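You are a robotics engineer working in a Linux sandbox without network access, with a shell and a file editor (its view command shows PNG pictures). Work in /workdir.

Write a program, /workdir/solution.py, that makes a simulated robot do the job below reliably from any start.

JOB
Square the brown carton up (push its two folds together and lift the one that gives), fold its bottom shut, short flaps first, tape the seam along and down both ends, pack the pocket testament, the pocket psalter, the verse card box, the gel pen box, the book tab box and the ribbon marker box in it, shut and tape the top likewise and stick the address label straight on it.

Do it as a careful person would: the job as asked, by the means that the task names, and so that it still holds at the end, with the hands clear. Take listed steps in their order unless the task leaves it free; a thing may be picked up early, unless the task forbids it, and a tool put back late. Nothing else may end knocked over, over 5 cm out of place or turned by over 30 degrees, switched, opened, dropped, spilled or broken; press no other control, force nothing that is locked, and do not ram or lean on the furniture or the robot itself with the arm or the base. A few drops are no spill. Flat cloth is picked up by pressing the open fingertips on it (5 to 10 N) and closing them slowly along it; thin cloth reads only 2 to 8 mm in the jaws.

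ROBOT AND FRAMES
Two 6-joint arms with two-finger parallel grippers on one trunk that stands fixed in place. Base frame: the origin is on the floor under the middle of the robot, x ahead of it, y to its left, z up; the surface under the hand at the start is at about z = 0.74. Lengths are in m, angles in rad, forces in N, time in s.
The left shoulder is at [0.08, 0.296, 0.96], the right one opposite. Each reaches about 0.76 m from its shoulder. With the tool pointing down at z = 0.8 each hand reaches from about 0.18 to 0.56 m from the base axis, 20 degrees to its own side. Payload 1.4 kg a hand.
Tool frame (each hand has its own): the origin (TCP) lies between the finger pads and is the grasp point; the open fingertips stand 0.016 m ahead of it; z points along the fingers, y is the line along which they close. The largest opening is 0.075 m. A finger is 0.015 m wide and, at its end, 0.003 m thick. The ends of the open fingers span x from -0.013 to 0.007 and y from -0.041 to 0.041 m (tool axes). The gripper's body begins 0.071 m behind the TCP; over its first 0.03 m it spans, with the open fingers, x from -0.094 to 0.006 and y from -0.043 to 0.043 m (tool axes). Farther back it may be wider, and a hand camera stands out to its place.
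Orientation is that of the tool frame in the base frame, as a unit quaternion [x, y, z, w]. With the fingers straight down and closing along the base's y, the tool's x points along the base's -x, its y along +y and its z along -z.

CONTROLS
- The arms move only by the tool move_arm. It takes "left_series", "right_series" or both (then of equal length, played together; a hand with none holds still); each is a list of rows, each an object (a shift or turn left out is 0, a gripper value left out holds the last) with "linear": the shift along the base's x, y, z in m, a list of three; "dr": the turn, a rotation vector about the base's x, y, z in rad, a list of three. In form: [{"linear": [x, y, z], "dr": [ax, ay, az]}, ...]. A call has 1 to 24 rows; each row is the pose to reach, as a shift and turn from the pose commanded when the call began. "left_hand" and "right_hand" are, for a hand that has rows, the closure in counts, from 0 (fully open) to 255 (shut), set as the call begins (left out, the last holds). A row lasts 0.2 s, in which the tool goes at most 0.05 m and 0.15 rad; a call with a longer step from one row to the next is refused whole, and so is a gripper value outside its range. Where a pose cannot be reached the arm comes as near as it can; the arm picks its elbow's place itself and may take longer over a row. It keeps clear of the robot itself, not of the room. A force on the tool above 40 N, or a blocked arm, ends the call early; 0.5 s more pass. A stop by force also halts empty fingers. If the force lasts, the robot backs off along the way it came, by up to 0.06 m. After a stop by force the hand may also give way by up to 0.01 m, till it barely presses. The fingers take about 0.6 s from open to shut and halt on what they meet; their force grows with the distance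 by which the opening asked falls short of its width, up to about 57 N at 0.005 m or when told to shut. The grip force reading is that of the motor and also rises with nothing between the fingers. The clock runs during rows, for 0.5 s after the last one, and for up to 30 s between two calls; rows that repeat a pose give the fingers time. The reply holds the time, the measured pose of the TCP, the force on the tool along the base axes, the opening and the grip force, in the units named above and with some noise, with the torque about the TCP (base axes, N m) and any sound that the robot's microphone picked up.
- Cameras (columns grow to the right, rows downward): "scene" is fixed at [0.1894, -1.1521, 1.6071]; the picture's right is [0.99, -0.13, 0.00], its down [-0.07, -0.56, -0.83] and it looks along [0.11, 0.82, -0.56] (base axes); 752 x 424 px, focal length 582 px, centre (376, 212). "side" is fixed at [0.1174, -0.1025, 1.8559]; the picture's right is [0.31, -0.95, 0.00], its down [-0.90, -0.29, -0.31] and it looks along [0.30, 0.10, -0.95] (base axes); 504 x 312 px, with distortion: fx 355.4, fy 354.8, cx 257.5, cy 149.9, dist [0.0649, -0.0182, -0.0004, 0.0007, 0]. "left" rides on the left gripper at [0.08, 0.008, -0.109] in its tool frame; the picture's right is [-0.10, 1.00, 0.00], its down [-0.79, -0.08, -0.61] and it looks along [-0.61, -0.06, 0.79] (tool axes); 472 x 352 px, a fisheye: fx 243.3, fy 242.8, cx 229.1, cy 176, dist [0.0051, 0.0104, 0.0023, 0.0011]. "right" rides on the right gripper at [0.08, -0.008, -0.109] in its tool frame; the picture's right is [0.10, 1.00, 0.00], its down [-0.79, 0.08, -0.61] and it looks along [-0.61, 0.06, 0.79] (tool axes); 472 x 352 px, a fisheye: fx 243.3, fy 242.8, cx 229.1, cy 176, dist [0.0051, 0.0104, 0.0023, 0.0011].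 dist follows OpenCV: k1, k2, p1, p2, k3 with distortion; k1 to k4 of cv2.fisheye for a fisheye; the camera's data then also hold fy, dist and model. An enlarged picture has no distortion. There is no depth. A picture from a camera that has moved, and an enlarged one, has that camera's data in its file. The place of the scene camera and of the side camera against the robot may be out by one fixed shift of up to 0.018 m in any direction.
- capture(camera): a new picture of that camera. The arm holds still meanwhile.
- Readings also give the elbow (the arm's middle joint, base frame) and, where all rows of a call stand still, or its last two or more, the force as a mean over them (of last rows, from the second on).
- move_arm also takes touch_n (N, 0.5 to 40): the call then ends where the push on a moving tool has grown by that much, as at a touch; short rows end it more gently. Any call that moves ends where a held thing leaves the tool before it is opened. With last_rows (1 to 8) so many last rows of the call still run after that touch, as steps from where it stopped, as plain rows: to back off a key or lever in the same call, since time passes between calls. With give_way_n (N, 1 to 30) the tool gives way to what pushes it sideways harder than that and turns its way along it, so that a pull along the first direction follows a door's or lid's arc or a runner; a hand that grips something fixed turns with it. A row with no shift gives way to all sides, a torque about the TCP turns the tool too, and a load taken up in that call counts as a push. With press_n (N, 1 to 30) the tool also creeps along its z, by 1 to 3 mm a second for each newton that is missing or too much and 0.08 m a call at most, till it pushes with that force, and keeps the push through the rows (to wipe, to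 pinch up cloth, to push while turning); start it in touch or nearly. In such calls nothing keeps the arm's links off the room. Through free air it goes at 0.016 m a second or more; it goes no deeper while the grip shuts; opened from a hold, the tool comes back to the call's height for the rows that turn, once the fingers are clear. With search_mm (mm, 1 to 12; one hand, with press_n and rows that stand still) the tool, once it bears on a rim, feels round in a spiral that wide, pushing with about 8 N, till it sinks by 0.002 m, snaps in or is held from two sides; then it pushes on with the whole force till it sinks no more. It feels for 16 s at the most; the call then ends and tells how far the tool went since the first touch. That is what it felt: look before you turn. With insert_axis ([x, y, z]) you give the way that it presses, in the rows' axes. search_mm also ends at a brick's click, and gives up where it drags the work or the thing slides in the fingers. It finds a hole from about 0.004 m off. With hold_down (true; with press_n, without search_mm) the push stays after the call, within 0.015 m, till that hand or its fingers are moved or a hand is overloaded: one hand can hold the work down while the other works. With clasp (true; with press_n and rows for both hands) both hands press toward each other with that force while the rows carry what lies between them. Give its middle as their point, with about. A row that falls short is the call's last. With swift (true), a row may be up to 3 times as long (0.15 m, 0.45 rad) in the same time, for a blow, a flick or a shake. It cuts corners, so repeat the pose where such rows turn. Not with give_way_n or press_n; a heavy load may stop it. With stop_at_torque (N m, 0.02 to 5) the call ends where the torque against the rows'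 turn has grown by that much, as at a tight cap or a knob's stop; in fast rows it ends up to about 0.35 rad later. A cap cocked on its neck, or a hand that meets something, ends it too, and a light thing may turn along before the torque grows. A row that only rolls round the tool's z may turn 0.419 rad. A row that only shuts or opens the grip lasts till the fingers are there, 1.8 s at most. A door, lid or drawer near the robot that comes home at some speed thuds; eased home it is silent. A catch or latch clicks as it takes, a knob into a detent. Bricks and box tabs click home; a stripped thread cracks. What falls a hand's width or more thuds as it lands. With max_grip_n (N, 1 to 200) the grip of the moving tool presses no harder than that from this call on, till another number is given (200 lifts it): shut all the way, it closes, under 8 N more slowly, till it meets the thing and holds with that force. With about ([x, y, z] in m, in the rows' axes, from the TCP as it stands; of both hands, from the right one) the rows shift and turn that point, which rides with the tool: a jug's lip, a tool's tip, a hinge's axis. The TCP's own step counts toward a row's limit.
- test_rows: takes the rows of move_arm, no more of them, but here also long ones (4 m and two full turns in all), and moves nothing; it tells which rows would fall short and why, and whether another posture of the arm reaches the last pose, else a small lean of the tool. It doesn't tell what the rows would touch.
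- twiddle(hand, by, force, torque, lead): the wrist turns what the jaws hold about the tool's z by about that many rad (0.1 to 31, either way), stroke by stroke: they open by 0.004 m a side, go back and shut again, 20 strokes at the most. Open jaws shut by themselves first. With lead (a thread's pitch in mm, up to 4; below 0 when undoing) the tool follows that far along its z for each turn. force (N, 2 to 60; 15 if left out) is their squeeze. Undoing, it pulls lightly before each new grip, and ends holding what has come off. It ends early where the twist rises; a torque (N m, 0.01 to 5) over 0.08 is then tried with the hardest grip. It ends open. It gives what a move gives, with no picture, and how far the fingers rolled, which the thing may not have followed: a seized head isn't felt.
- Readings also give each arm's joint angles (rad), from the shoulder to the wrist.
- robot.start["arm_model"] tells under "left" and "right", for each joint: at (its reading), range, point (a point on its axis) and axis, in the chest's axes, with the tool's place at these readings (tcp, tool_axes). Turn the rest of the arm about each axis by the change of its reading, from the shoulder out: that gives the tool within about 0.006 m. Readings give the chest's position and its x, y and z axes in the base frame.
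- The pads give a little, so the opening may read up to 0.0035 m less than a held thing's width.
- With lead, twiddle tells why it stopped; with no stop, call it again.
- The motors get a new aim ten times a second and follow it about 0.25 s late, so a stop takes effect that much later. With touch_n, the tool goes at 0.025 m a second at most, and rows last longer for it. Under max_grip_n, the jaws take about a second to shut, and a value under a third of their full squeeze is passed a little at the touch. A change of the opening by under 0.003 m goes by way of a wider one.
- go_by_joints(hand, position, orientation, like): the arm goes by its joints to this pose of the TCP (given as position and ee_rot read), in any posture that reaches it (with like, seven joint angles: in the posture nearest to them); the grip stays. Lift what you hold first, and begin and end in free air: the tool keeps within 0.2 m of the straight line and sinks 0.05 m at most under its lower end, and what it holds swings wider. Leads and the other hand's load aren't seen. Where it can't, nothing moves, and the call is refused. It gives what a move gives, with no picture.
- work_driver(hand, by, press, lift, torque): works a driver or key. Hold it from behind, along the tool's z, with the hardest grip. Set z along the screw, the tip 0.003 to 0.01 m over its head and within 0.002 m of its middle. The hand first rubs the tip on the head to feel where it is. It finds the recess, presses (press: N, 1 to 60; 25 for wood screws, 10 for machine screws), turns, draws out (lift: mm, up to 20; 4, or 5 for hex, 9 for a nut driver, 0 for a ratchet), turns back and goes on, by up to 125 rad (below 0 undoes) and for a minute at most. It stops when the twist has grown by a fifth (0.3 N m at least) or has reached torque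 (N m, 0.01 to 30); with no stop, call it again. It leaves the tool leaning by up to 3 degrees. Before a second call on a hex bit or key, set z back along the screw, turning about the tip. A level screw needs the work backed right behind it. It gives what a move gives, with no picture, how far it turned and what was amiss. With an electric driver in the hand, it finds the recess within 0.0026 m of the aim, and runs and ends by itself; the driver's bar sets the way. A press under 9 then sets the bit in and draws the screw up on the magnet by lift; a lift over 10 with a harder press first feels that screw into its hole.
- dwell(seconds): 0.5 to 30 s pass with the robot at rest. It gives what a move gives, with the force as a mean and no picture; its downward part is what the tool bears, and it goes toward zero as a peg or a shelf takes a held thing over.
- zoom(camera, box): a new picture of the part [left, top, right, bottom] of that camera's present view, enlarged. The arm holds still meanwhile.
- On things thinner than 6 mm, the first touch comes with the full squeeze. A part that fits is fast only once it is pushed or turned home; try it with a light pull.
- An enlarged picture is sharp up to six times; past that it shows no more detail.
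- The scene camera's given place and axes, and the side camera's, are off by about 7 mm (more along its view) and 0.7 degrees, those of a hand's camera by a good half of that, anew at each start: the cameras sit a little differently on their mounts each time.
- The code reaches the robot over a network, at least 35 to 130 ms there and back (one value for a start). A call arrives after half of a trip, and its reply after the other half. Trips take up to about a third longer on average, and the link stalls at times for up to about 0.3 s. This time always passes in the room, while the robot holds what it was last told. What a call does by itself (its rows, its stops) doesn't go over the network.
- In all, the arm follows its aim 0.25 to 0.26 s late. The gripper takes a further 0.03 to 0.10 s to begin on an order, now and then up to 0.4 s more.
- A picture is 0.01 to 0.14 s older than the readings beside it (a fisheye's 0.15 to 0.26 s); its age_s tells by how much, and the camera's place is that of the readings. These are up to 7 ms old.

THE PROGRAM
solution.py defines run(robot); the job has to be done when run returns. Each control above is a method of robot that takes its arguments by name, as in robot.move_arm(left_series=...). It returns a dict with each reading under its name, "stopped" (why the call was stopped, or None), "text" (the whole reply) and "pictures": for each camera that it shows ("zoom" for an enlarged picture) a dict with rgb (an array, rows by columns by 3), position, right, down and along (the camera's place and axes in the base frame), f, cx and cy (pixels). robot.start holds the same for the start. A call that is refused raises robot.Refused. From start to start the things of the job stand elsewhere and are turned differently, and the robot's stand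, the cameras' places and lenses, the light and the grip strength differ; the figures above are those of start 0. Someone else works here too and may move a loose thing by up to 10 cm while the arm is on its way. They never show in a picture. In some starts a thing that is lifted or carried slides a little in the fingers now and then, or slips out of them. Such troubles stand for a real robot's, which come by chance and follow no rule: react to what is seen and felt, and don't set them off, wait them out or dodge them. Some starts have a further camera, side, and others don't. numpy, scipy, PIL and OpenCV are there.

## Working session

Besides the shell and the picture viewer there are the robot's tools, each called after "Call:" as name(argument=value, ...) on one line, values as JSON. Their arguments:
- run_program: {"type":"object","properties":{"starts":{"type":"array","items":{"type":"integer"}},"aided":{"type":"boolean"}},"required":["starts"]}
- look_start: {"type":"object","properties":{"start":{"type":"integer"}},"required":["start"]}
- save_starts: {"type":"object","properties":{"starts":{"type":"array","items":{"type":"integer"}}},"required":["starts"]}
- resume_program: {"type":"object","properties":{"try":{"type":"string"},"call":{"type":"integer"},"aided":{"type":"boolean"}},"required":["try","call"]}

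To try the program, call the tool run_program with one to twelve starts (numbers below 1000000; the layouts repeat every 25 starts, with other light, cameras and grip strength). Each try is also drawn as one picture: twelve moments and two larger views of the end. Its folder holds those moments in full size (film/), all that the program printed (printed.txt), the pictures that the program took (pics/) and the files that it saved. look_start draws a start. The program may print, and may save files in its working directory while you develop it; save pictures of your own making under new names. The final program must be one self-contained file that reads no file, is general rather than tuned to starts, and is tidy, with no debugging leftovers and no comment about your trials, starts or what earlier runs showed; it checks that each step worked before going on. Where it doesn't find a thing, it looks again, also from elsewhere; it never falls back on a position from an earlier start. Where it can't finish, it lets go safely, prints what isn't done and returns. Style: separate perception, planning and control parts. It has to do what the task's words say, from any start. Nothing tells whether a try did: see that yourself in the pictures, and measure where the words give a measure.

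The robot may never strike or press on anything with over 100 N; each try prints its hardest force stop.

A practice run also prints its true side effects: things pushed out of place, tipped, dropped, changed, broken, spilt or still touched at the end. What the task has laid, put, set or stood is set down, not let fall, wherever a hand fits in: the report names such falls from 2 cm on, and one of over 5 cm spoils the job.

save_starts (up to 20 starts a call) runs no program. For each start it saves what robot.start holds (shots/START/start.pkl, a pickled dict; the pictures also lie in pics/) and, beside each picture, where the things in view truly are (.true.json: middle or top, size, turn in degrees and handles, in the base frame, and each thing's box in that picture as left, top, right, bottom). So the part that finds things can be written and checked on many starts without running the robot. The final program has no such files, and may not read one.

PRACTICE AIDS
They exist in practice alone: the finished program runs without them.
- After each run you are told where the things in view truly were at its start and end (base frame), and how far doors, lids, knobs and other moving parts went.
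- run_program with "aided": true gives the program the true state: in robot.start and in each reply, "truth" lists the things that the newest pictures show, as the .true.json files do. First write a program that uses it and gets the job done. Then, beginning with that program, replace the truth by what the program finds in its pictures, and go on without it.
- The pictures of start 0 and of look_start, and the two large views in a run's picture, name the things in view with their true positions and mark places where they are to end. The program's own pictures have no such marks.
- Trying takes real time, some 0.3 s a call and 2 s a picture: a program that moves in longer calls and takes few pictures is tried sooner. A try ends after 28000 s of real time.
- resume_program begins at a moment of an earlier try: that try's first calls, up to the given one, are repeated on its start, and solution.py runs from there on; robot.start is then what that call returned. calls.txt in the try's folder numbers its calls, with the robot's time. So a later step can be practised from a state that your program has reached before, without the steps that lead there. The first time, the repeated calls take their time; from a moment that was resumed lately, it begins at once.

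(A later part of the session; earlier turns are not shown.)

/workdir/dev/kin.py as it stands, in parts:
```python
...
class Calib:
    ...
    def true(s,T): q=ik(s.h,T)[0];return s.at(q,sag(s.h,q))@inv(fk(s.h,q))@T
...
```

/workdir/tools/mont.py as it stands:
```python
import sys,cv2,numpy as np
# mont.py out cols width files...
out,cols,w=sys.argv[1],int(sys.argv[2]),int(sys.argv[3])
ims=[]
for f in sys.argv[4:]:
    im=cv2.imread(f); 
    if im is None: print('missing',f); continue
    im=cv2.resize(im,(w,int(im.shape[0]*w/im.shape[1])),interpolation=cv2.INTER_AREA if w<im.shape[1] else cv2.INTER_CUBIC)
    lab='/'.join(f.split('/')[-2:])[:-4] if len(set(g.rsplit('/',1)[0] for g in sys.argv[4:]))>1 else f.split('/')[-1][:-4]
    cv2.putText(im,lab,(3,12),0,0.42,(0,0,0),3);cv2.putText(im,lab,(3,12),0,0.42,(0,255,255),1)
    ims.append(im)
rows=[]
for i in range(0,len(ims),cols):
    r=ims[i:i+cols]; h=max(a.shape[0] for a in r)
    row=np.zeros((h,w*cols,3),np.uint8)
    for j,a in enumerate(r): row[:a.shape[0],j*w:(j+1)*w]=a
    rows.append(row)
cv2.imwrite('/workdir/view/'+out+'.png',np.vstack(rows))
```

View /workdir/view/a.png

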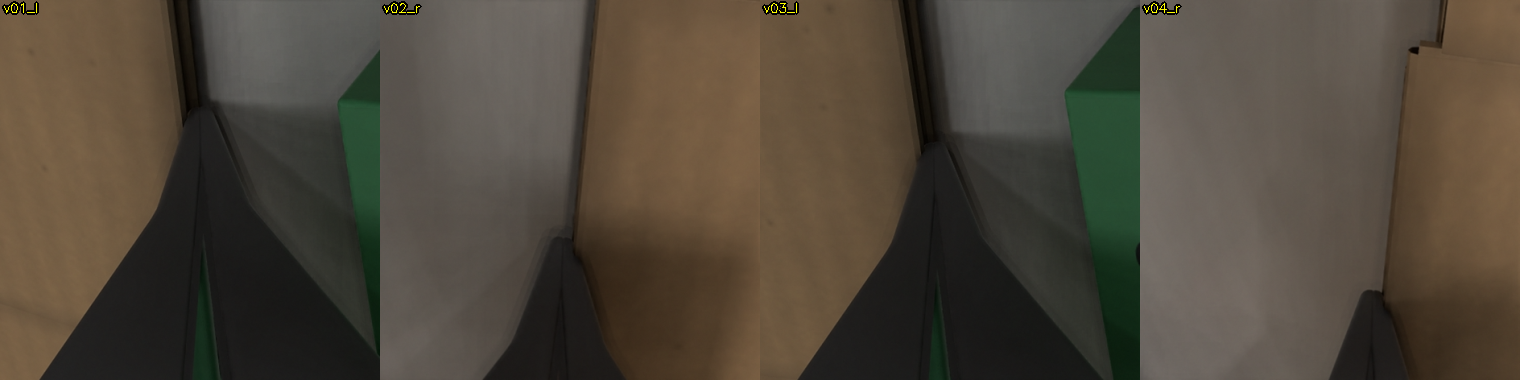

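```bash
cd /workdir && ls && cat solution.py
```

```text
dev
pics
runs
shots
solution.py
start0
tools
view
import sys; sys.path.insert(0,'/workdir/dev')
from ctl import *
def run(robot):
    b=Bot(robot,10)
    c=b.truth['brown carton']
    C=pose([*c['centre'][:2],0.74],rz(np.radians(c['yaw']+90)))
    def tip(x,y,z,R=DOWN): return C@pose([x,y,z],R)@pose([0.003,0,-0.016])
    def look(n):
        b.zoom('scene',app(C,[0,-0.05,0.08]),0.17,n);b.state()
    RL=rx(d(-30))@DOWN
    b.move(left=tip(0,0.125,0.06,RL),right=tip(0,-0.28,0.08),lg=255,rg=255,say=False)
    b.move(left=tip(0,0.117,0.008,RL),right=tip(0,-0.275,0.004),v=0.02,say=False)
    b.move(left=tip(0,0.117,-0.001,RL),v=0.004,hold=2)
    b.move(right=tip(0,-0.262,0.004),v=0.004,hold=2)
    def hold(z,F,tl):
        u=unit([0,np.sqrt(.37**2-z*z),-z]);Fw=C[:3,:3]@u*F
        return dict(left=push('left',tip(0,0.117,-0.001,RL),-Fw),right=push('right',tip(0,0.114-u[1]*.374,0.004+z,rx(d(tl))@DOWN),Fw))
    b.move(**hold(0,6,0),v=0.006,hold=2,say=False)
    b.zoom('left',app(C,[0,0.11,0.0]),0.03,'l');b.zoom('right',app(C,[0,-0.26,0.0]),0.03,'r')
    b.move(**hold(0.03,6,-5),v=0.01,hold=2)
    for F in (10,15,20,25,30):
        st=b.move(**hold(0.03,F,-5),v=0.01,w=0.05,hold=3);b.cap('scene');b.state()
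        if st or max([t['now'] for n,t in b.seen.items() if n.endswith(('left wall','right wall'))]+[0])>5:break
    b.zoom('left',app(C,[0,0.11,0.0]),0.03,'l');b.zoom('right',app(C,[0,-0.26,0.03]),0.03,'r')
```

```bash
cd /workdir && cat dev/kin.py && cat dev/ctl.py && cat dev/vis.py && cat tools/v
```

```text
import numpy as np
from scipy.spatial.transform import Rotation
SIDE={'left':1.0,'right':-1.0}
LO=np.array([-2.583,-1.536,0.035-np.pi/2,-1.536,-1.536,-2.059]);HI=np.array([3.019,2.059,3.054-np.pi/2,1.536,1.536,2.059])
def rx(a): c,s=np.cos(a),np.sin(a); return np.array([[1,0,0],[0,c,-s],[0,s,c]])
def ry(a): c,s=np.cos(a),np.sin(a); return np.array([[c,0,s],[0,1,0],[-s,0,c]])
def rz(a): c,s=np.cos(a),np.sin(a); return np.array([[c,-s,0],[s,c,0],[0,0,1]])
def rot(v): return Rotation.from_rotvec(v).as_matrix()
def rotvec(R): return Rotation.from_matrix(R).as_rotvec()
def unit(v): v=np.asarray(v,float); return v/np.linalg.norm(v)
def pose(p=(0,0,0),R=None):
    T=np.eye(4);T[:3,3]=p
    if R is not None:T[:3,:3]=R
    return T
def inv(T): return pose(-T[:3,:3].T@T[:3,3],T[:3,:3].T)
def app(T,X): return np.asarray(X,float)@T[:3,:3].T+T[:3,3]
def frame(z,x):
    z=unit(z);x=np.asarray(x,float);x=unit(x-z*(x@z));return np.c_[x,np.cross(z,x),z]
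TOOL=np.array([[0,0,1.],[0,1,0],[-1,0,0]])
TIP=np.array([0.1663,0,-0.044])
def canon(hand,j):
    s=-SIDE[hand]
    return np.array([s*j[0],j[1],j[3]-np.pi/2,j[4],s*(j[5]-np.pi/2),s*j[6]])
def chain(hand,q):
    T=[pose([0.06,0.3*SIDE[hand],0.96],rz(q[0]))]
    for p,R in [((0.02,0,0),ry(q[1])),((0,0,0.264),ry(q[2])),((0.245,0,0.06),ry(q[3])),((0.074,0,0),rz(-q[4])),((0,0,0),rx(q[5])),(TIP,TOOL)]:
        T.append(T[-1]@pose(p,R))
    return T
def fk(hand,q): return chain(hand,q)[-1]
def wrap(a): return (a+np.pi)%(2*np.pi)-np.pi
def ik(hand,T):
    """joint angles and the smallest margin to a limit (rad; negative when out of reach)"""
    R=T[:3,:3]@TOOL.T
    w=T[:3,3]-R@TIP-[0.06,0.3*SIDE[hand],0.96]
    q1=np.arctan2(w[1],w[0]);M=rz(-q1)@R;a=M[:,0]
    q5=-np.arcsin(np.clip(a[1],-1,1));ph=np.arctan2(-a[2],a[0])
    N=rz(q5)@ry(-ph)@M;q6=np.arctan2(N[2,1],N[1,1])
    r=np.hypot(w[0],w[1])-0.02-0.074*np.cos(ph);z=w[2]+0.074*np.sin(ph)
    l1,l2=0.264,np.hypot(0.245,0.06);d=np.hypot(r,z)
    e=np.arccos(np.clip((d*d-l1*l1-l2*l2)/(2*l1*l2),-1,1))
    q2=np.arctan2(r,z)-np.arctan2(l2*np.sin(e),l1+l2*np.cos(e))
    q3=e-np.arctan2(0.245,0.06)
    q=np.array([q1,q2,q3,wrap(ph-q2-q3),q5,q6])
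    return q,min((q-LO).min(),(HI-q).min(),(l1+l2-d)*10)
DOWN=frame([0,0,-1],[-1,0,0])
MASS=[(1,[0,0,.13],1.4),(2,[.12,0,.05],1.0),(3,[.05,0,.02],.45),(4,[.03,0,0],.4),(5,[.08,0,0],.6)]
def axes(T): return np.array([T[0][:3,2],T[1][:3,1],T[2][:3,1],T[3][:3,1],-T[4][:3,2],T[5][:3,0]])
def grav(h,q):
    T=chain(h,q);A=axes(T);O=np.array([t[:3,3] for t in T[:6]]);t=np.zeros(6)
    for i,c,m in MASS:
        r=app(T[i],c)-O[:i+1];t[:i+1]+=9.81*m*(A[:i+1,1]*r[:,0]-A[:i+1,0]*r[:,1])
    return t
FLEX=np.radians([0,.1,.1,.5,.7,0]);BACK=np.radians([0,.25,.1,.1,.1,0])
def sag(h,q): g=grav(h,q);return FLEX*g+BACK*np.tanh(g/0.05)
class Calib:
    def __init__(s,h,x=None):
        s.h=h;s.x=x=np.zeros(18) if x is None else x
        o=np.array([0.06,0.3*SIDE[h],0.96])
        s.off=x[:6];s.base=pose(o+x[6:9],rot(x[9:12]))@pose(-o);s.mount=pose(x[12:15],rot(x[15:18]))
    def at(s,q,sg): return s.base@fk(s.h,q+s.off+sg)
    def true(s,T): q=ik(s.h,T)[0];return s.at(q,sag(s.h,q))@inv(fk(s.h,q))@T
    def read(s,T):
        U=inv(s.base)@T;q=ik(s.h,U)[0];return fk(s.h,q-s.off-sag(s.h,q-s.off))@inv(fk(s.h,q))@U
PRIOR=np.r_[np.radians([1,1,1,3,3,3]),[.012]*3,np.radians([.6,.6,.01]),[.004]*3,np.radians([.4]*3)]
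import numpy as np,cv2,pickle
from kin import *
np.set_printoptions(precision=4,suppress=True,linewidth=200)
HANDS=('left','right')
def interp(A,B,s): return pose(A[:3,3]+(B[:3,3]-A[:3,3])*s,rot(rotvec(B[:3,:3]@A[:3,:3].T)*s)@A[:3,:3])
def project(p,X):
    c=(np.atleast_2d(X)-p['position'])@np.c_[p['right'],p['down'],p['along']]
    if p.get('model')=='fisheye':
        r=np.hypot(c[:,0],c[:,1]);th=np.arctan2(r,c[:,2]);k=p['dist']
        d=th*(1+k[0]*th**2+k[1]*th**4+k[2]*th**6+k[3]*th**8)
        return np.c_[p['cx']+p['f']*d*c[:,0]/r,p['cy']+p['fy']*d*c[:,1]/r]
    return np.c_[p['cx']+p['f']*c[:,0]/c[:,2],p['cy']+p['f']*c[:,1]/c[:,2]]
class Bot:
    def __init__(s,robot,start):
        s.cal={h:Calib(h,x) for h,x in pickle.load(open(f'/workdir/dev/cal{start}.pkl','rb')).items()}
        s.log=[];s.robot=robot;s.r=robot.start;s.n=0
        s.cams=dict(robot.start['pictures'])
        if 'left_position' not in s.r: s.r=robot.dwell(seconds=0.5);s.n+=1
        s.cmd={h:s.T(h) for h in HANDS};s.truth={t['name']:t for t in robot.start.get('truth',[])};s.k=0
    def T(s,h): return s.cal[h].true(s.Tr(h))
    def Tr(s,h): return pose(s.r[h+'_position'],Rotation.from_quat(s.r[h+'_ee_rot']).as_matrix())
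    def q(s,h): return canon(h,s.r[h+'_joint angles'])
    def F(s,h): return np.array(s.r[h+'_ft_force'])
    def move(s,left=None,right=None,v=0.04,w=0.13,lg=None,rg=None,hold=0,say=True,**kw):
        P={h:([p] if isinstance(p,np.ndarray) else list(p)) for h,p in (('left',left),('right',right)) if p is not None}
        for h,g in (('left',lg),('right',rg)):
            if g is not None:
                kw[h+'_hand']=int(g)
                if h not in P:P[h]=[s.cmd[h]]*max([1]+[len(p) for p in P.values()])
        rd={};rows={h:[] for h in P};cur={h:s.cmd[h] for h in P}
        for i in range(len(next(iter(P.values())))):
            n=max(int(np.ceil(max(np.linalg.norm(P[h][i][:3,3]-cur[h][:3,3])/v,np.linalg.norm(rotvec(P[h][i][:3,:3]@cur[h][:3,:3].T))/w,1e-6))) for h in P)
            for h in P:
                rows[h]+=[interp(cur[h],P[h][i],(k+1)/n) for k in range(n)];cur[h]=P[h][i]
        for h in P:
            rows[h]+=[cur[h]]*hold
            rd[h]=[s.cal[h].read(T) for T in rows[h]]
            m=[ik(h,T) for T in rd[h]];k=int(np.argmin([a[1] for a in m]))
            if m[k][1]<0.02: print('  !! margin',h,k,len(m),m[k])
        N=len(next(iter(rows.values())))
        for a in range(0,N,24):
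            c0={h:s.cal[h].read(s.cmd[h]) for h in P}
            arg={h+'_series':[{'linear':(T[:3,3]-c0[h][:3,3]).tolist(),'dr':rotvec(T[:3,:3]@c0[h][:3,:3].T).tolist()} for T in rd[h][a:a+24]] for h in P}
            s.r=s.robot.move_arm(**arg,**kw);s.n+=1
            for h in P:s.cmd[h]=rows[h][a:a+24][-1]
            if s.r['stopped']:break
        if not s.r['stopped']:
            for h in P: s.log.append((h,ik(h,s.cal[h].read(s.cmd[h]))[0],ik(h,s.Tr(h))[0],s.F(h),np.array(s.r[h+'_ft_torque'])))
            pickle.dump(s.log,open('log.pkl','wb'))
        if say:
            for h in P: print(f"#{s.n} t={s.r['time']} {h[0]} p={s.T(h)[:3,3]} e={np.round((s.T(h)[:3,3]-s.cmd[h][:3,3])*1000,1)} er={np.round(np.degrees(rotvec(s.T(h)[:3,:3]@s.cmd[h][:3,:3].T)),1)} F={s.F(h)} w={s.r[h+'_gripper_width']}")
        extra=[l for l in s.r['text'].split('\n') if not l.startswith(('left_','right_','time','chest','stops so','left joints','right joints'))]
        if extra: print('   TEXT',extra)
        if s.r['stopped'] or 'out of reach' in s.r['text']:
            for h in P:s.cmd[h]=s.T(h)
        return s.r['stopped']
    def keep(s,r,key,name):
        s.n+=1;s.seen={t['name']:t for t in r.get('truth',[])};s.truth.update(s.seen)
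        p=r['pictures'][key]
        if name:
            s.k+=1;cv2.imwrite(f'v{s.k:02d}_{name}.png',p['rgb'][:,:,::-1])
        return p
    def cap(s,cam,name=None):
        p=s.keep(s.robot.capture(camera=cam),cam,name);s.cams[cam]=p;return p
    def zoom(s,cam,X,rad,name=None):
        X=np.asarray(X,float)
        if cam not in s.cams or cam in HANDS: s.cap(cam)
        p=s.cams[cam];u=project(p,X)[0];r=rad*p['f']/np.linalg.norm(X-p['position']);h,w=p['rgb'].shape[:2]
        box=[int(max(0,u[0]-r)),int(max(0,u[1]-r)),int(min(w,u[0]+r)),int(min(h,u[1]+r))]
        return s.keep(s.robot.zoom(camera=cam,box=box),'zoom',name)
    def state(s):
        o=[]
        for n,t in sorted(s.seen.items()):
            if 'now' in t:o.append(''.join(a[0] for a in n.split()[2:])+f"={t['now']:.0f}")
            elif n in('brown carton','red tape gun'):o.append(f"{n.split()[-1]} {t['centre']} yaw {t['yaw']} tilt {t['tilt']}")
        print('   T:',' '.join(o))
    def jmove(s,left=None,right=None,**kw):
        G={h:T for h,T in(('left',left),('right',right)) if T is not None}
        Q={h:(ik(h,s.cal[h].read(s.cmd[h]))[0],ik(h,s.cal[h].read(T))[0]) for h,T in G.items()}
        n=int(max(np.abs(b-a).max() for a,b in Q.values())/0.08)+1
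        return s.move(**{h:[s.cal[h].true(fk(h,a+(b-a)*(k+1)/n)) for k in range(n)] for h,(a,b) in Q.items()},**kw)
    def dwell(s,t): s.r=s.robot.dwell(seconds=t);s.n+=1
d=np.radians
def up(T,z,x=0,y=0): return pose([x,y,z])@T

KJ=np.array([250,80,80,13,13.7,12.])
def push(h,T,F,at=(-0.003,0,0.014)):
    q=ik(h,T)[0];Ts=chain(h,q);A=axes(Ts);p=app(T,at)
    tau=np.array([A[j]@np.cross(p-Ts[j][:3,3],F) for j in range(6)])
    return fk(h,q+tau/KJ)
import numpy as np,cv2
from kin import *
from scipy.optimize import least_squares
class View:
    def __init__(s,p,T=None):
        s.rgb=p['rgb'];s.img=p['rgb'].astype(np.float32);s.f=np.array([p['f'],p.get('fy',p['f'])]);s.c=np.array([p['cx'],p['cy']])-0.5
        s.model=p.get('model');s.k=p.get('dist')
        U,_,V=np.linalg.svd(np.c_[p['right'],p['down'],p['along']])
        s.T0=pose(p['position'],U@V);s.T=s.T0 if T is None else T
    def proj(s,X,T=None):
        T=s.T if T is None else T
        c=(np.atleast_2d(X)-T[:3,3])@T[:3,:3]
        if s.model=='fisheye':
            r=np.hypot(c[:,0],c[:,1])+1e-12;th=np.arctan2(r,c[:,2]);k=s.k;t2=th*th
            return s.c+s.f*c[:,:2]*(th*(1+t2*(k[0]+t2*(k[1]+t2*(k[2]+t2*k[3]))))/r)[:,None]
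        n=c[:,:2]/np.maximum(c[:,2:],1e-3)
        if s.model=='radial':
            r2=(n*n).sum(1,keepdims=True);n=n*(1+s.k[0]*r2+s.k[1]*r2*r2)
        return s.c+s.f*n
    def rays(s,u):
        n=(np.atleast_2d(u)-s.c)/s.f
        if s.model=='fisheye':
            d=np.linalg.norm(n,axis=1)+1e-12;th=d.copy();k=s.k
            for _ in range(6): t2=th*th;th=d/(1+t2*(k[0]+t2*(k[1]+t2*(k[2]+t2*k[3]))))
            v=np.c_[n*(np.sin(th)/d)[:,None],np.cos(th)]
        else: v=np.c_[n,np.ones(len(n))];v/=np.linalg.norm(v,axis=1,keepdims=True)
        return v@s.T[:3,:3].T
    def on_plane(s,u,z):
        r=s.rays(u);return s.T[:3,3]+r*((z-s.T[2,3])/r[:,2])[:,None]
    def sample(s,u):
        u=u.astype(np.float32);return cv2.remap(s.img,u[...,0],u[...,1],cv2.INTER_LINEAR)
TH=0.003;L=0.22;W=0.15;FL=0.075
def panels(sq,fl=None):
    """boxes (pose, half sizes) in the carton frame: x bottom->top, y right->left, z front->back, origin mid of front wall's inner face"""
    fl=fl or {};out={}
    c,s=np.cos(sq),np.sin(sq)
    A=np.array([0,L/2,0]);B=-A;d=np.array([0,-W*c,W*s])
    for n,p,q in(('f',B,A),('l',A,A+d),('b',A+d,B+d),('r',B+d,B)):
        y=unit(q-p);Tw=pose((p+q)/2,np.c_[[1,0,0],y,np.cross([1,0,0],y)])   # z inward
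        hw=np.linalg.norm(q-p)/2;hh=0.0505 if n in'fb' else 0.047
        out[n]=(Tw@pose([0,0,-TH/2]),np.array([hh,hw,TH/2]))
        for e,sg in(('b',-1),('t',1)):
            out[n+e]=(Tw@pose([sg*hh,0,-TH/2],ry(-sg*fl.get(n+e,0)))@pose([sg*FL/2,0,0]),np.array([FL/2,hw-0.003,TH/2]))
    return out
def hits(boxes,o,X):
    """entry and exit parameter of rays o->X for each box"""
    t0=[];
    for T,h in boxes:
        a=(o-T[:3,3])@T[:3,:3];d=(X-o)@T[:3,:3];d=np.where(np.abs(d)<1e-12,1e-12,d)
        t1=(-h-a)/d;t2=(h-a)/d;lo=np.minimum(t1,t2).max(1);hi=np.maximum(t1,t2).min(1)
        t0.append(np.where((lo<hi)&(hi>0),lo,np.inf))
    return np.array(t0)
def outline(boxes,o,step=0.006,gap=0.004):
    P=[];N=[];I=[];D=[]
    for i,(T,h) in enumerate(boxes):
        a=(o-T[:3,3])@T[:3,:3]
        for k in range(3):
            if h[k]<0.005:continue
            u,v=(k+1)%3,(k+2)%3
            for su in(-1,1):
                for sv in(-1,1):
                    if (su*a[u]>h[u])==(sv*a[v]>h[v]):continue
                    n=max(2,int(2*h[k]/step));p=np.zeros((n,3));p[:,u]=su*h[u];p[:,v]=sv*h[v];p[:,k]=(np.arange(n)+.5)/n*2*h[k]-h[k]
                    e=np.eye(3)[k];m=unit(np.cross(e,p[0]-a));m*=np.sign(m[u]*su+m[v]*sv)
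                    P.append(p);N.append(np.tile(T[:3,:3]@m,(n,1)));D.append(np.tile(T[:3,k],(n,1)));I+=[i]*n
    P=np.vstack(P);N=np.vstack(N);D=np.vstack(D);I=np.array(I)
    X=place(boxes,I,P)
    ok=np.isinf(hits(boxes,o,X+N*0.0003)).all(0)&np.isinf(hits(boxes,o,X+N*gap)).all(0)&np.isinf(hits(boxes,o,X+N*gap/2)).all(0)
    return I[ok],P[ok],X[ok],N[ok],D[ok]
def place(boxes,I,P):
    Ts=np.array([b[0] for b in boxes])[I];return np.einsum('nij,nj->ni',Ts[:,:3,:3],P)+Ts[:,:3,3]
def chroma(c):
    l=np.log(c+6.0);return np.stack([l[...,0]-l[...,1],l[...,1]-l[...,2]],-1)
def find_edges(v,X,N,D,like,reach):
    u=v.proj(X);t=v.proj(X+D*1e-3)-u;n=np.c_[t[:,1],-t[:,0]];n/=np.linalg.norm(n,axis=1,keepdims=True)+1e-12
    n*=np.sign(((v.proj(X+N*1e-3)-u)*n).sum(1))[:,None]
    s=np.arange(-reach-4,reach+4.1,0.5);U=u[:,None]+s[None,:,None]*n[:,None];c=v.sample(U);p=like(c)
    cs=np.cumsum(p,1);k=6
    sc=((cs[:,k:-k]-cs[:,:-2*k])-(cs[:,2*k:]-cs[:,k:-k]))/k;sc=sc[:,2:-2]
    j=(sc-0.15*np.abs(s[k+2:-k-2])/reach).argmax(1);r=np.arange(len(u));q=sc[r,j];j=j+k+2
    w=c[r[:,None],j[:,None]+np.arange(-7,8)];f=w[...,0]-w[...,2]
    g=np.maximum(f[:,:-1]-f[:,1:],0)**2;off=s[j]+(g*(np.arange(-7,7)+.5)*.5).sum(1)/(g.sum(1)+1e-6)
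    e=u+n*off[:,None];h,wd=v.img.shape[:2]
    ok=(q>0.5)&(w[:,-1].mean(1)>0.35*w[:,0].mean(1))&(e[:,0]>5)&(e[:,1]>5)&(e[:,0]<wd-6)&(e[:,1]<h-6)
    return ok,e,n
#!/bin/bash
# v cols width [glob] [run] : montage of the pictures saved by a run
d=${4:+$(ls -d /workdir/runs/${4}_*)}; d=${d:-$(ls -d /workdir/runs/* | sort -V | tail -1)}
python3 /workdir/tools/mont.py a $1 $2 $(eval ls $d/${3:-v*}.png)
```

View /workdir/start0/pics/000_scene.png

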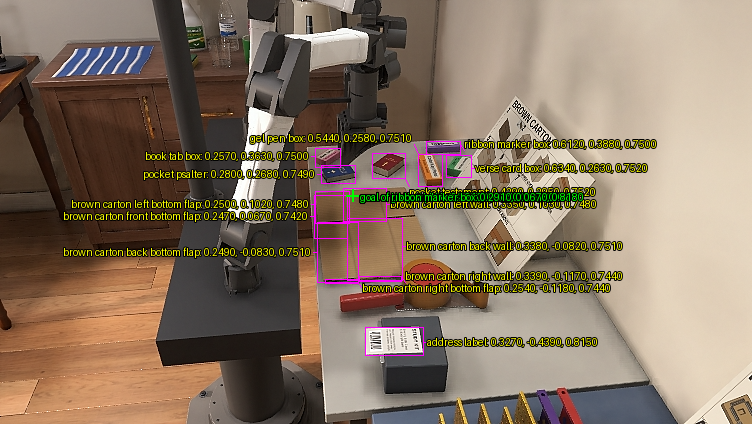

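```bash
cd /workdir && ls runs view && ls runs/012* runs/012*/film && cat runs/012*/printed.txt | tail -40 && cat shots/10/pics/000_scene.true.json | head -c 5000
```

```text
runs:
003_start0
004_start0
005_start4
006_start10
006_start4
007_start10
008_start10
009_start10
010_start10
011_start10
012_start10

view:
a.png
runs/012_start10:
calls.txt
film
film.png
log.pkl
pics
printed.txt
solution.py
v01_l.png
v02_r.png
v03_l.png
v04_r.png

runs/012_start10/film:
00_0s.png
01_7s.png
02_7s.png
03_12s.png
04_12s.png
05_12s.png
06_12s.png
07_14s.png
08_14s.png
09_15s.png
10_15s.png
11_15s.png
#3 t=4.9 l p=[0.406  0.1152 0.7554] e=[0.2 0.6 2.5] er=[ 0.1  0.1 -0.3] F=[-0.9  2.1  6.2] w=0.0002
#4 t=6.7 r p=[ 0.3375 -0.2685  0.7602] e=[-1.  -2.1  0.2] er=[-0.2 -0.6  0.3] F=[-1.5 -1.1 -0.1] w=0.0002
#10 t=10.3 l p=[0.4057 0.1103 0.7566] e=[ 0.9  9.9 -4.9] er=[ 2.8 -0.4 -0.1] F=[ 3.9  4.  -0.1] w=0.0002
#10 t=10.3 r p=[ 0.3443 -0.2593  0.7889] e=[ -6.  -14.3  -1.9] er=[-3.4  1.2  1.1] F=[-0.7 -5.6 -3. ] w=0.0002
#11 t=11.8 l p=[0.4062 0.1098 0.757 ] e=[  2.2  18.3 -10.7] er=[ 5.3 -1.2 -0.6] F=[-0.2  8.5 -0.7] w=0.0002
#11 t=11.8 r p=[ 0.3461 -0.2579  0.7905] e=[-11.4 -24.2  -1.8] er=[-6.7  2.2  1.7] F=[ -0.1 -10.   -2.3] w=0.0002
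   T: carton [0.389, -0.006, 0.75] yaw -99.0 tilt 5 bw=178 lbf=0 ltf=0 lw=2 rbf=-0 rtf=-0 rw=2
#13 t=13.5 l p=[0.4078 0.1088 0.7576] e=[  5.   28.4 -18.3] er=[ 8.7 -2.3 -0.5] F=[ 7.8 13.8 -2.2] w=0.0002
#13 t=13.5 r p=[ 0.3496 -0.2559  0.7932] e=[-16.7 -36.4  -2. ] er=[-10.2   3.4   2.3] F=[ -6.  -15.1   1.6] w=0.0002
   T: carton [0.391, -0.005, 0.751] yaw -99.0 tilt 5 bw=178 lbf=0 ltf=0 lw=2 rbf=-0 rtf=-0 rw=2
#15 t=15.1 l p=[0.4097 0.1064 0.7592] e=[  8.3  36.4 -25.4] er=[11.8 -3.7 -0.5] F=[ 2.5 17.3 -0.3] w=0.0002
#15 t=15.1 r p=[ 0.352  -0.2532  0.7933] e=[-22.6 -47.8  -6. ] er=[-14.    4.2   2.6] F=[ -3.6 -18.6   0.3] w=0.0002
   T: carton [0.394, -0.006, 0.742] yaw -99.0 tilt 0 bw=165 lbf=0 ltf=0 lw=15 rbf=-0 rtf=-0 rw=15
{"time_s": 0.0, "things": [{"name": "brown carton", "centre": [0.387, -0.009, 0.742], "size": [0.22, 0.101, 0.004], "yaw": -100.0, "tilt": 0, "foot_top_z": [0.74, 0.743]}, {"name": "pocket testament", "centre": [0.304, 0.186, 0.752], "size": [0.056, 0.088, 0.024], "yaw": -78.0, "tilt": 0, "foot_top_z": [0.74, 0.764], "box": [294, 171, 338, 199]}, {"name": "brown carton inside", "top": [0.343, -0.001, 0.818], "size": [0.208, 0.138], "yaw": -100.0}, {"name": "pocket psalter", "centre": [0.255, 0.299, 0.749], "size": [0.054, 0.084, 0.018], "yaw": 80.0, "tilt": 0, "foot_top_z": [0.74, 0.758], "box": [269, 160, 304, 178]}, {"name": "verse card box", "centre": [0.423, 0.167, 0.752], "size": [0.052, 0.088, 0.024], "yaw": -91.0, "tilt": 0, "foot_top_z": [0.74, 0.764], "box": [345, 168, 386, 192]}, {"name": "gel pen box", "centre": [0.547, 0.259, 0.751], "size": [0.044, 0.145, 0.022], "yaw": -179.0, "tilt": 0, "foot_top_z": [0.74, 0.762], "box": [380, 141, 417, 174]}, {"name": "book tab box", "centre": [0.431, 0.303, 0.75], "size": [0.04, 0.07, 0.02], "yaw":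 -149.0, "tilt": 0, "foot_top_z": [0.74, 0.76], "box": [343, 150, 366, 166]}, {"name": "ribbon marker box", "centre": [0.648, 0.311, 0.75], "size": [0.036, 0.1, 0.02], "yaw": -68.0, "tilt": 0, "foot_top_z": [0.74, 0.76], "box": [406, 134, 440, 154]}, {"name": "address label", "centre": [0.446, -0.493, 0.815], "size": [0.062, 0.1, 0.0], "yaw": -92.0, "tilt": 0, "foot_top_z": [0.814, 0.816], "box": [496, 327, 582, 377]}, {"name": "brown carton back bottom flap", "centre": [0.274, -0.142, 0.751], "handles": [[0.239, -0.172, 0.751]], "moves": "turns", "axis": [-0.17, -0.99, 0.0], "pivot": [0.312, -0.148, 0.751], "now": 0.0, "shut_open": [90.0, 0.0], "box": [321, 233, 377, 308]}, {"name": "brown carton front bottom flap", "centre": [0.3, 0.006, 0.742], "handles": [[0.276, 0.046, 0.742]], "moves": "turns", "axis": [0.17, 0.99, 0.0], "pivot": [0.337, 0.0, 0.742], "now": 0.0, "shut_open": [90.0, 0.0], "box": [315, 203, 357, 258]}, {"name": "brown carton left bottom flap", "centre": [0.309, 0.04, 0.748], "handles": [[0.276, 0.021, 0.749]], "moves": "turns", "axis": [-0.17, -0.99, 0.03], "pivot": [0.347, 0.034, 0.748], "now": 0.0, "shut_open": [90.0, 0.0], "box": [316, 199, 359, 236]}, {"name": "brown carton right bottom flap", "centre": [0.272, -0.177, 0.744], "handles": [[0.247, -0.148, 0.744]], "moves": "turns", "axis": [0.17, 0.99, -0.03], "pivot": [0.31, -0.183, 0.744], "now": -0.0, "shut_open": [90.0, 0.0], "box": [336, 303, 377, 310]}, {"name": "brown carton back wall", "centre": [0.362, -0.157, 0.751], "moves": "turns", "axis": [-0.99, 0.17, 0.0], "pivot": [0.344, -0.265, 0.749], "now": 178.0, "shut_open": [90.0, 0.0], "box": [357, 227, 434, 304]}, {"name": "brown carton left wall", "centre": [0.393, 0.026, 0.748], "moves": "turns", "axis": [-0.99, 0.17, 0.0], "pivot": [0.381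, -0.048, 0.749], "now": 2.0, "shut_open": [90.0, 0.0], "box": [348, 194, 402, 232]}, {"name": "brown carton right wall", "centre": [0.356, -0.192, 0.744], "moves": "turns", "axis": [-0.99, 0.17, 0.0], "pivot": [0.369, -0.117, 0.743], "now": 2.0, "shut_open": [90.0, 0.0], "box": [379, 297, 432, 305]}]}
```

```bash
cd /workdir && ls runs/003_start0 runs/004_start0 runs/005_start4 | head -80; python3 -c "
import json
for s in (0,10):
  d=json.load(open(f'shots/{s}/pics/000_scene.true.json'))
  print([k for k in d], [t['name'] for t in d['things']])
"; ls shots/10/pics
```

```text
runs/003_start0:
c_right.png
calls.txt
film
film.png
pics
printed.txt
solution.py
z_carton.png
z_gun.png
z_items.png
z_label.png
z_right.png
z_sheet.png
z_sheet2.png

runs/004_start0:
calls.txt
film
film.png
g1.png
g2.png
g3.png
pics
printed.txt
s1.png
s2.png
s3.png
s4.png
s5.png
solution.py

runs/005_start4:
calls.txt
film
film.png
pics
printed.txt
solution.py
v01_r.png
v02_r.png
v03_l.png
v04_l.png
v05_r.png
['time_s', 'things'] ['brown carton', 'pocket testament', 'brown carton inside', 'pocket psalter', 'verse card box', 'gel pen box', 'book tab box', 'ribbon marker box', 'address label', 'brown carton back bottom flap', 'brown carton back wall', 'brown carton right bottom flap', 'brown carton front bottom flap', 'brown carton right wall', 'brown carton left bottom flap', 'brown carton left wall']
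['time_s', 'things'] ['brown carton', 'pocket testament', 'brown carton inside', 'pocket psalter', 'verse card box', 'gel pen box', 'book tab box', 'ribbon marker box', 'address label', 'brown carton back bottom flap', 'brown carton front bottom flap', 'brown carton left bottom flap', 'brown carton right bottom flap', 'brown carton back wall', 'brown carton left wall', 'brown carton right wall']
000_left.json
000_left.png
000_left.true.json
000_right.json
000_right.png
000_right.true.json
000_scene.json
000_scene.png
000_scene.true.json
000_side.json
000_side.png
000_side.true.json
```

View /workdir/runs/012_start10/film.png

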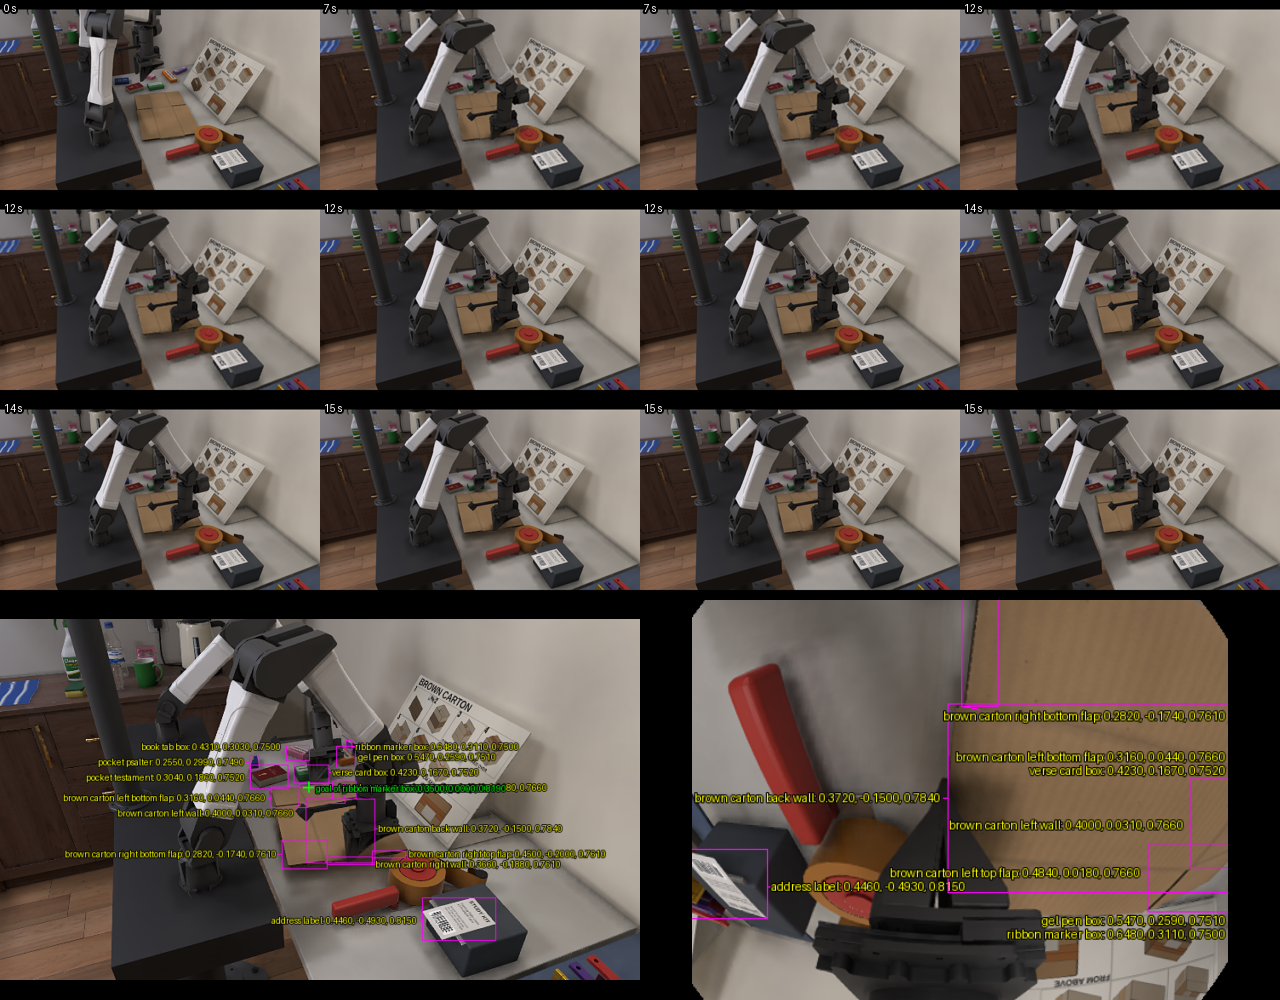

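```bash
cd /workdir && python3 tools/mont.py a 3 500 runs/004_start0/s{1,2,3,4,5}.png runs/003_start0/z_sheet.png && python3 tools/mont.py b 2 600 runs/004_start0/g{1,2,3}.png runs/003_start0/z_gun.png
```

```text
(no output)
```

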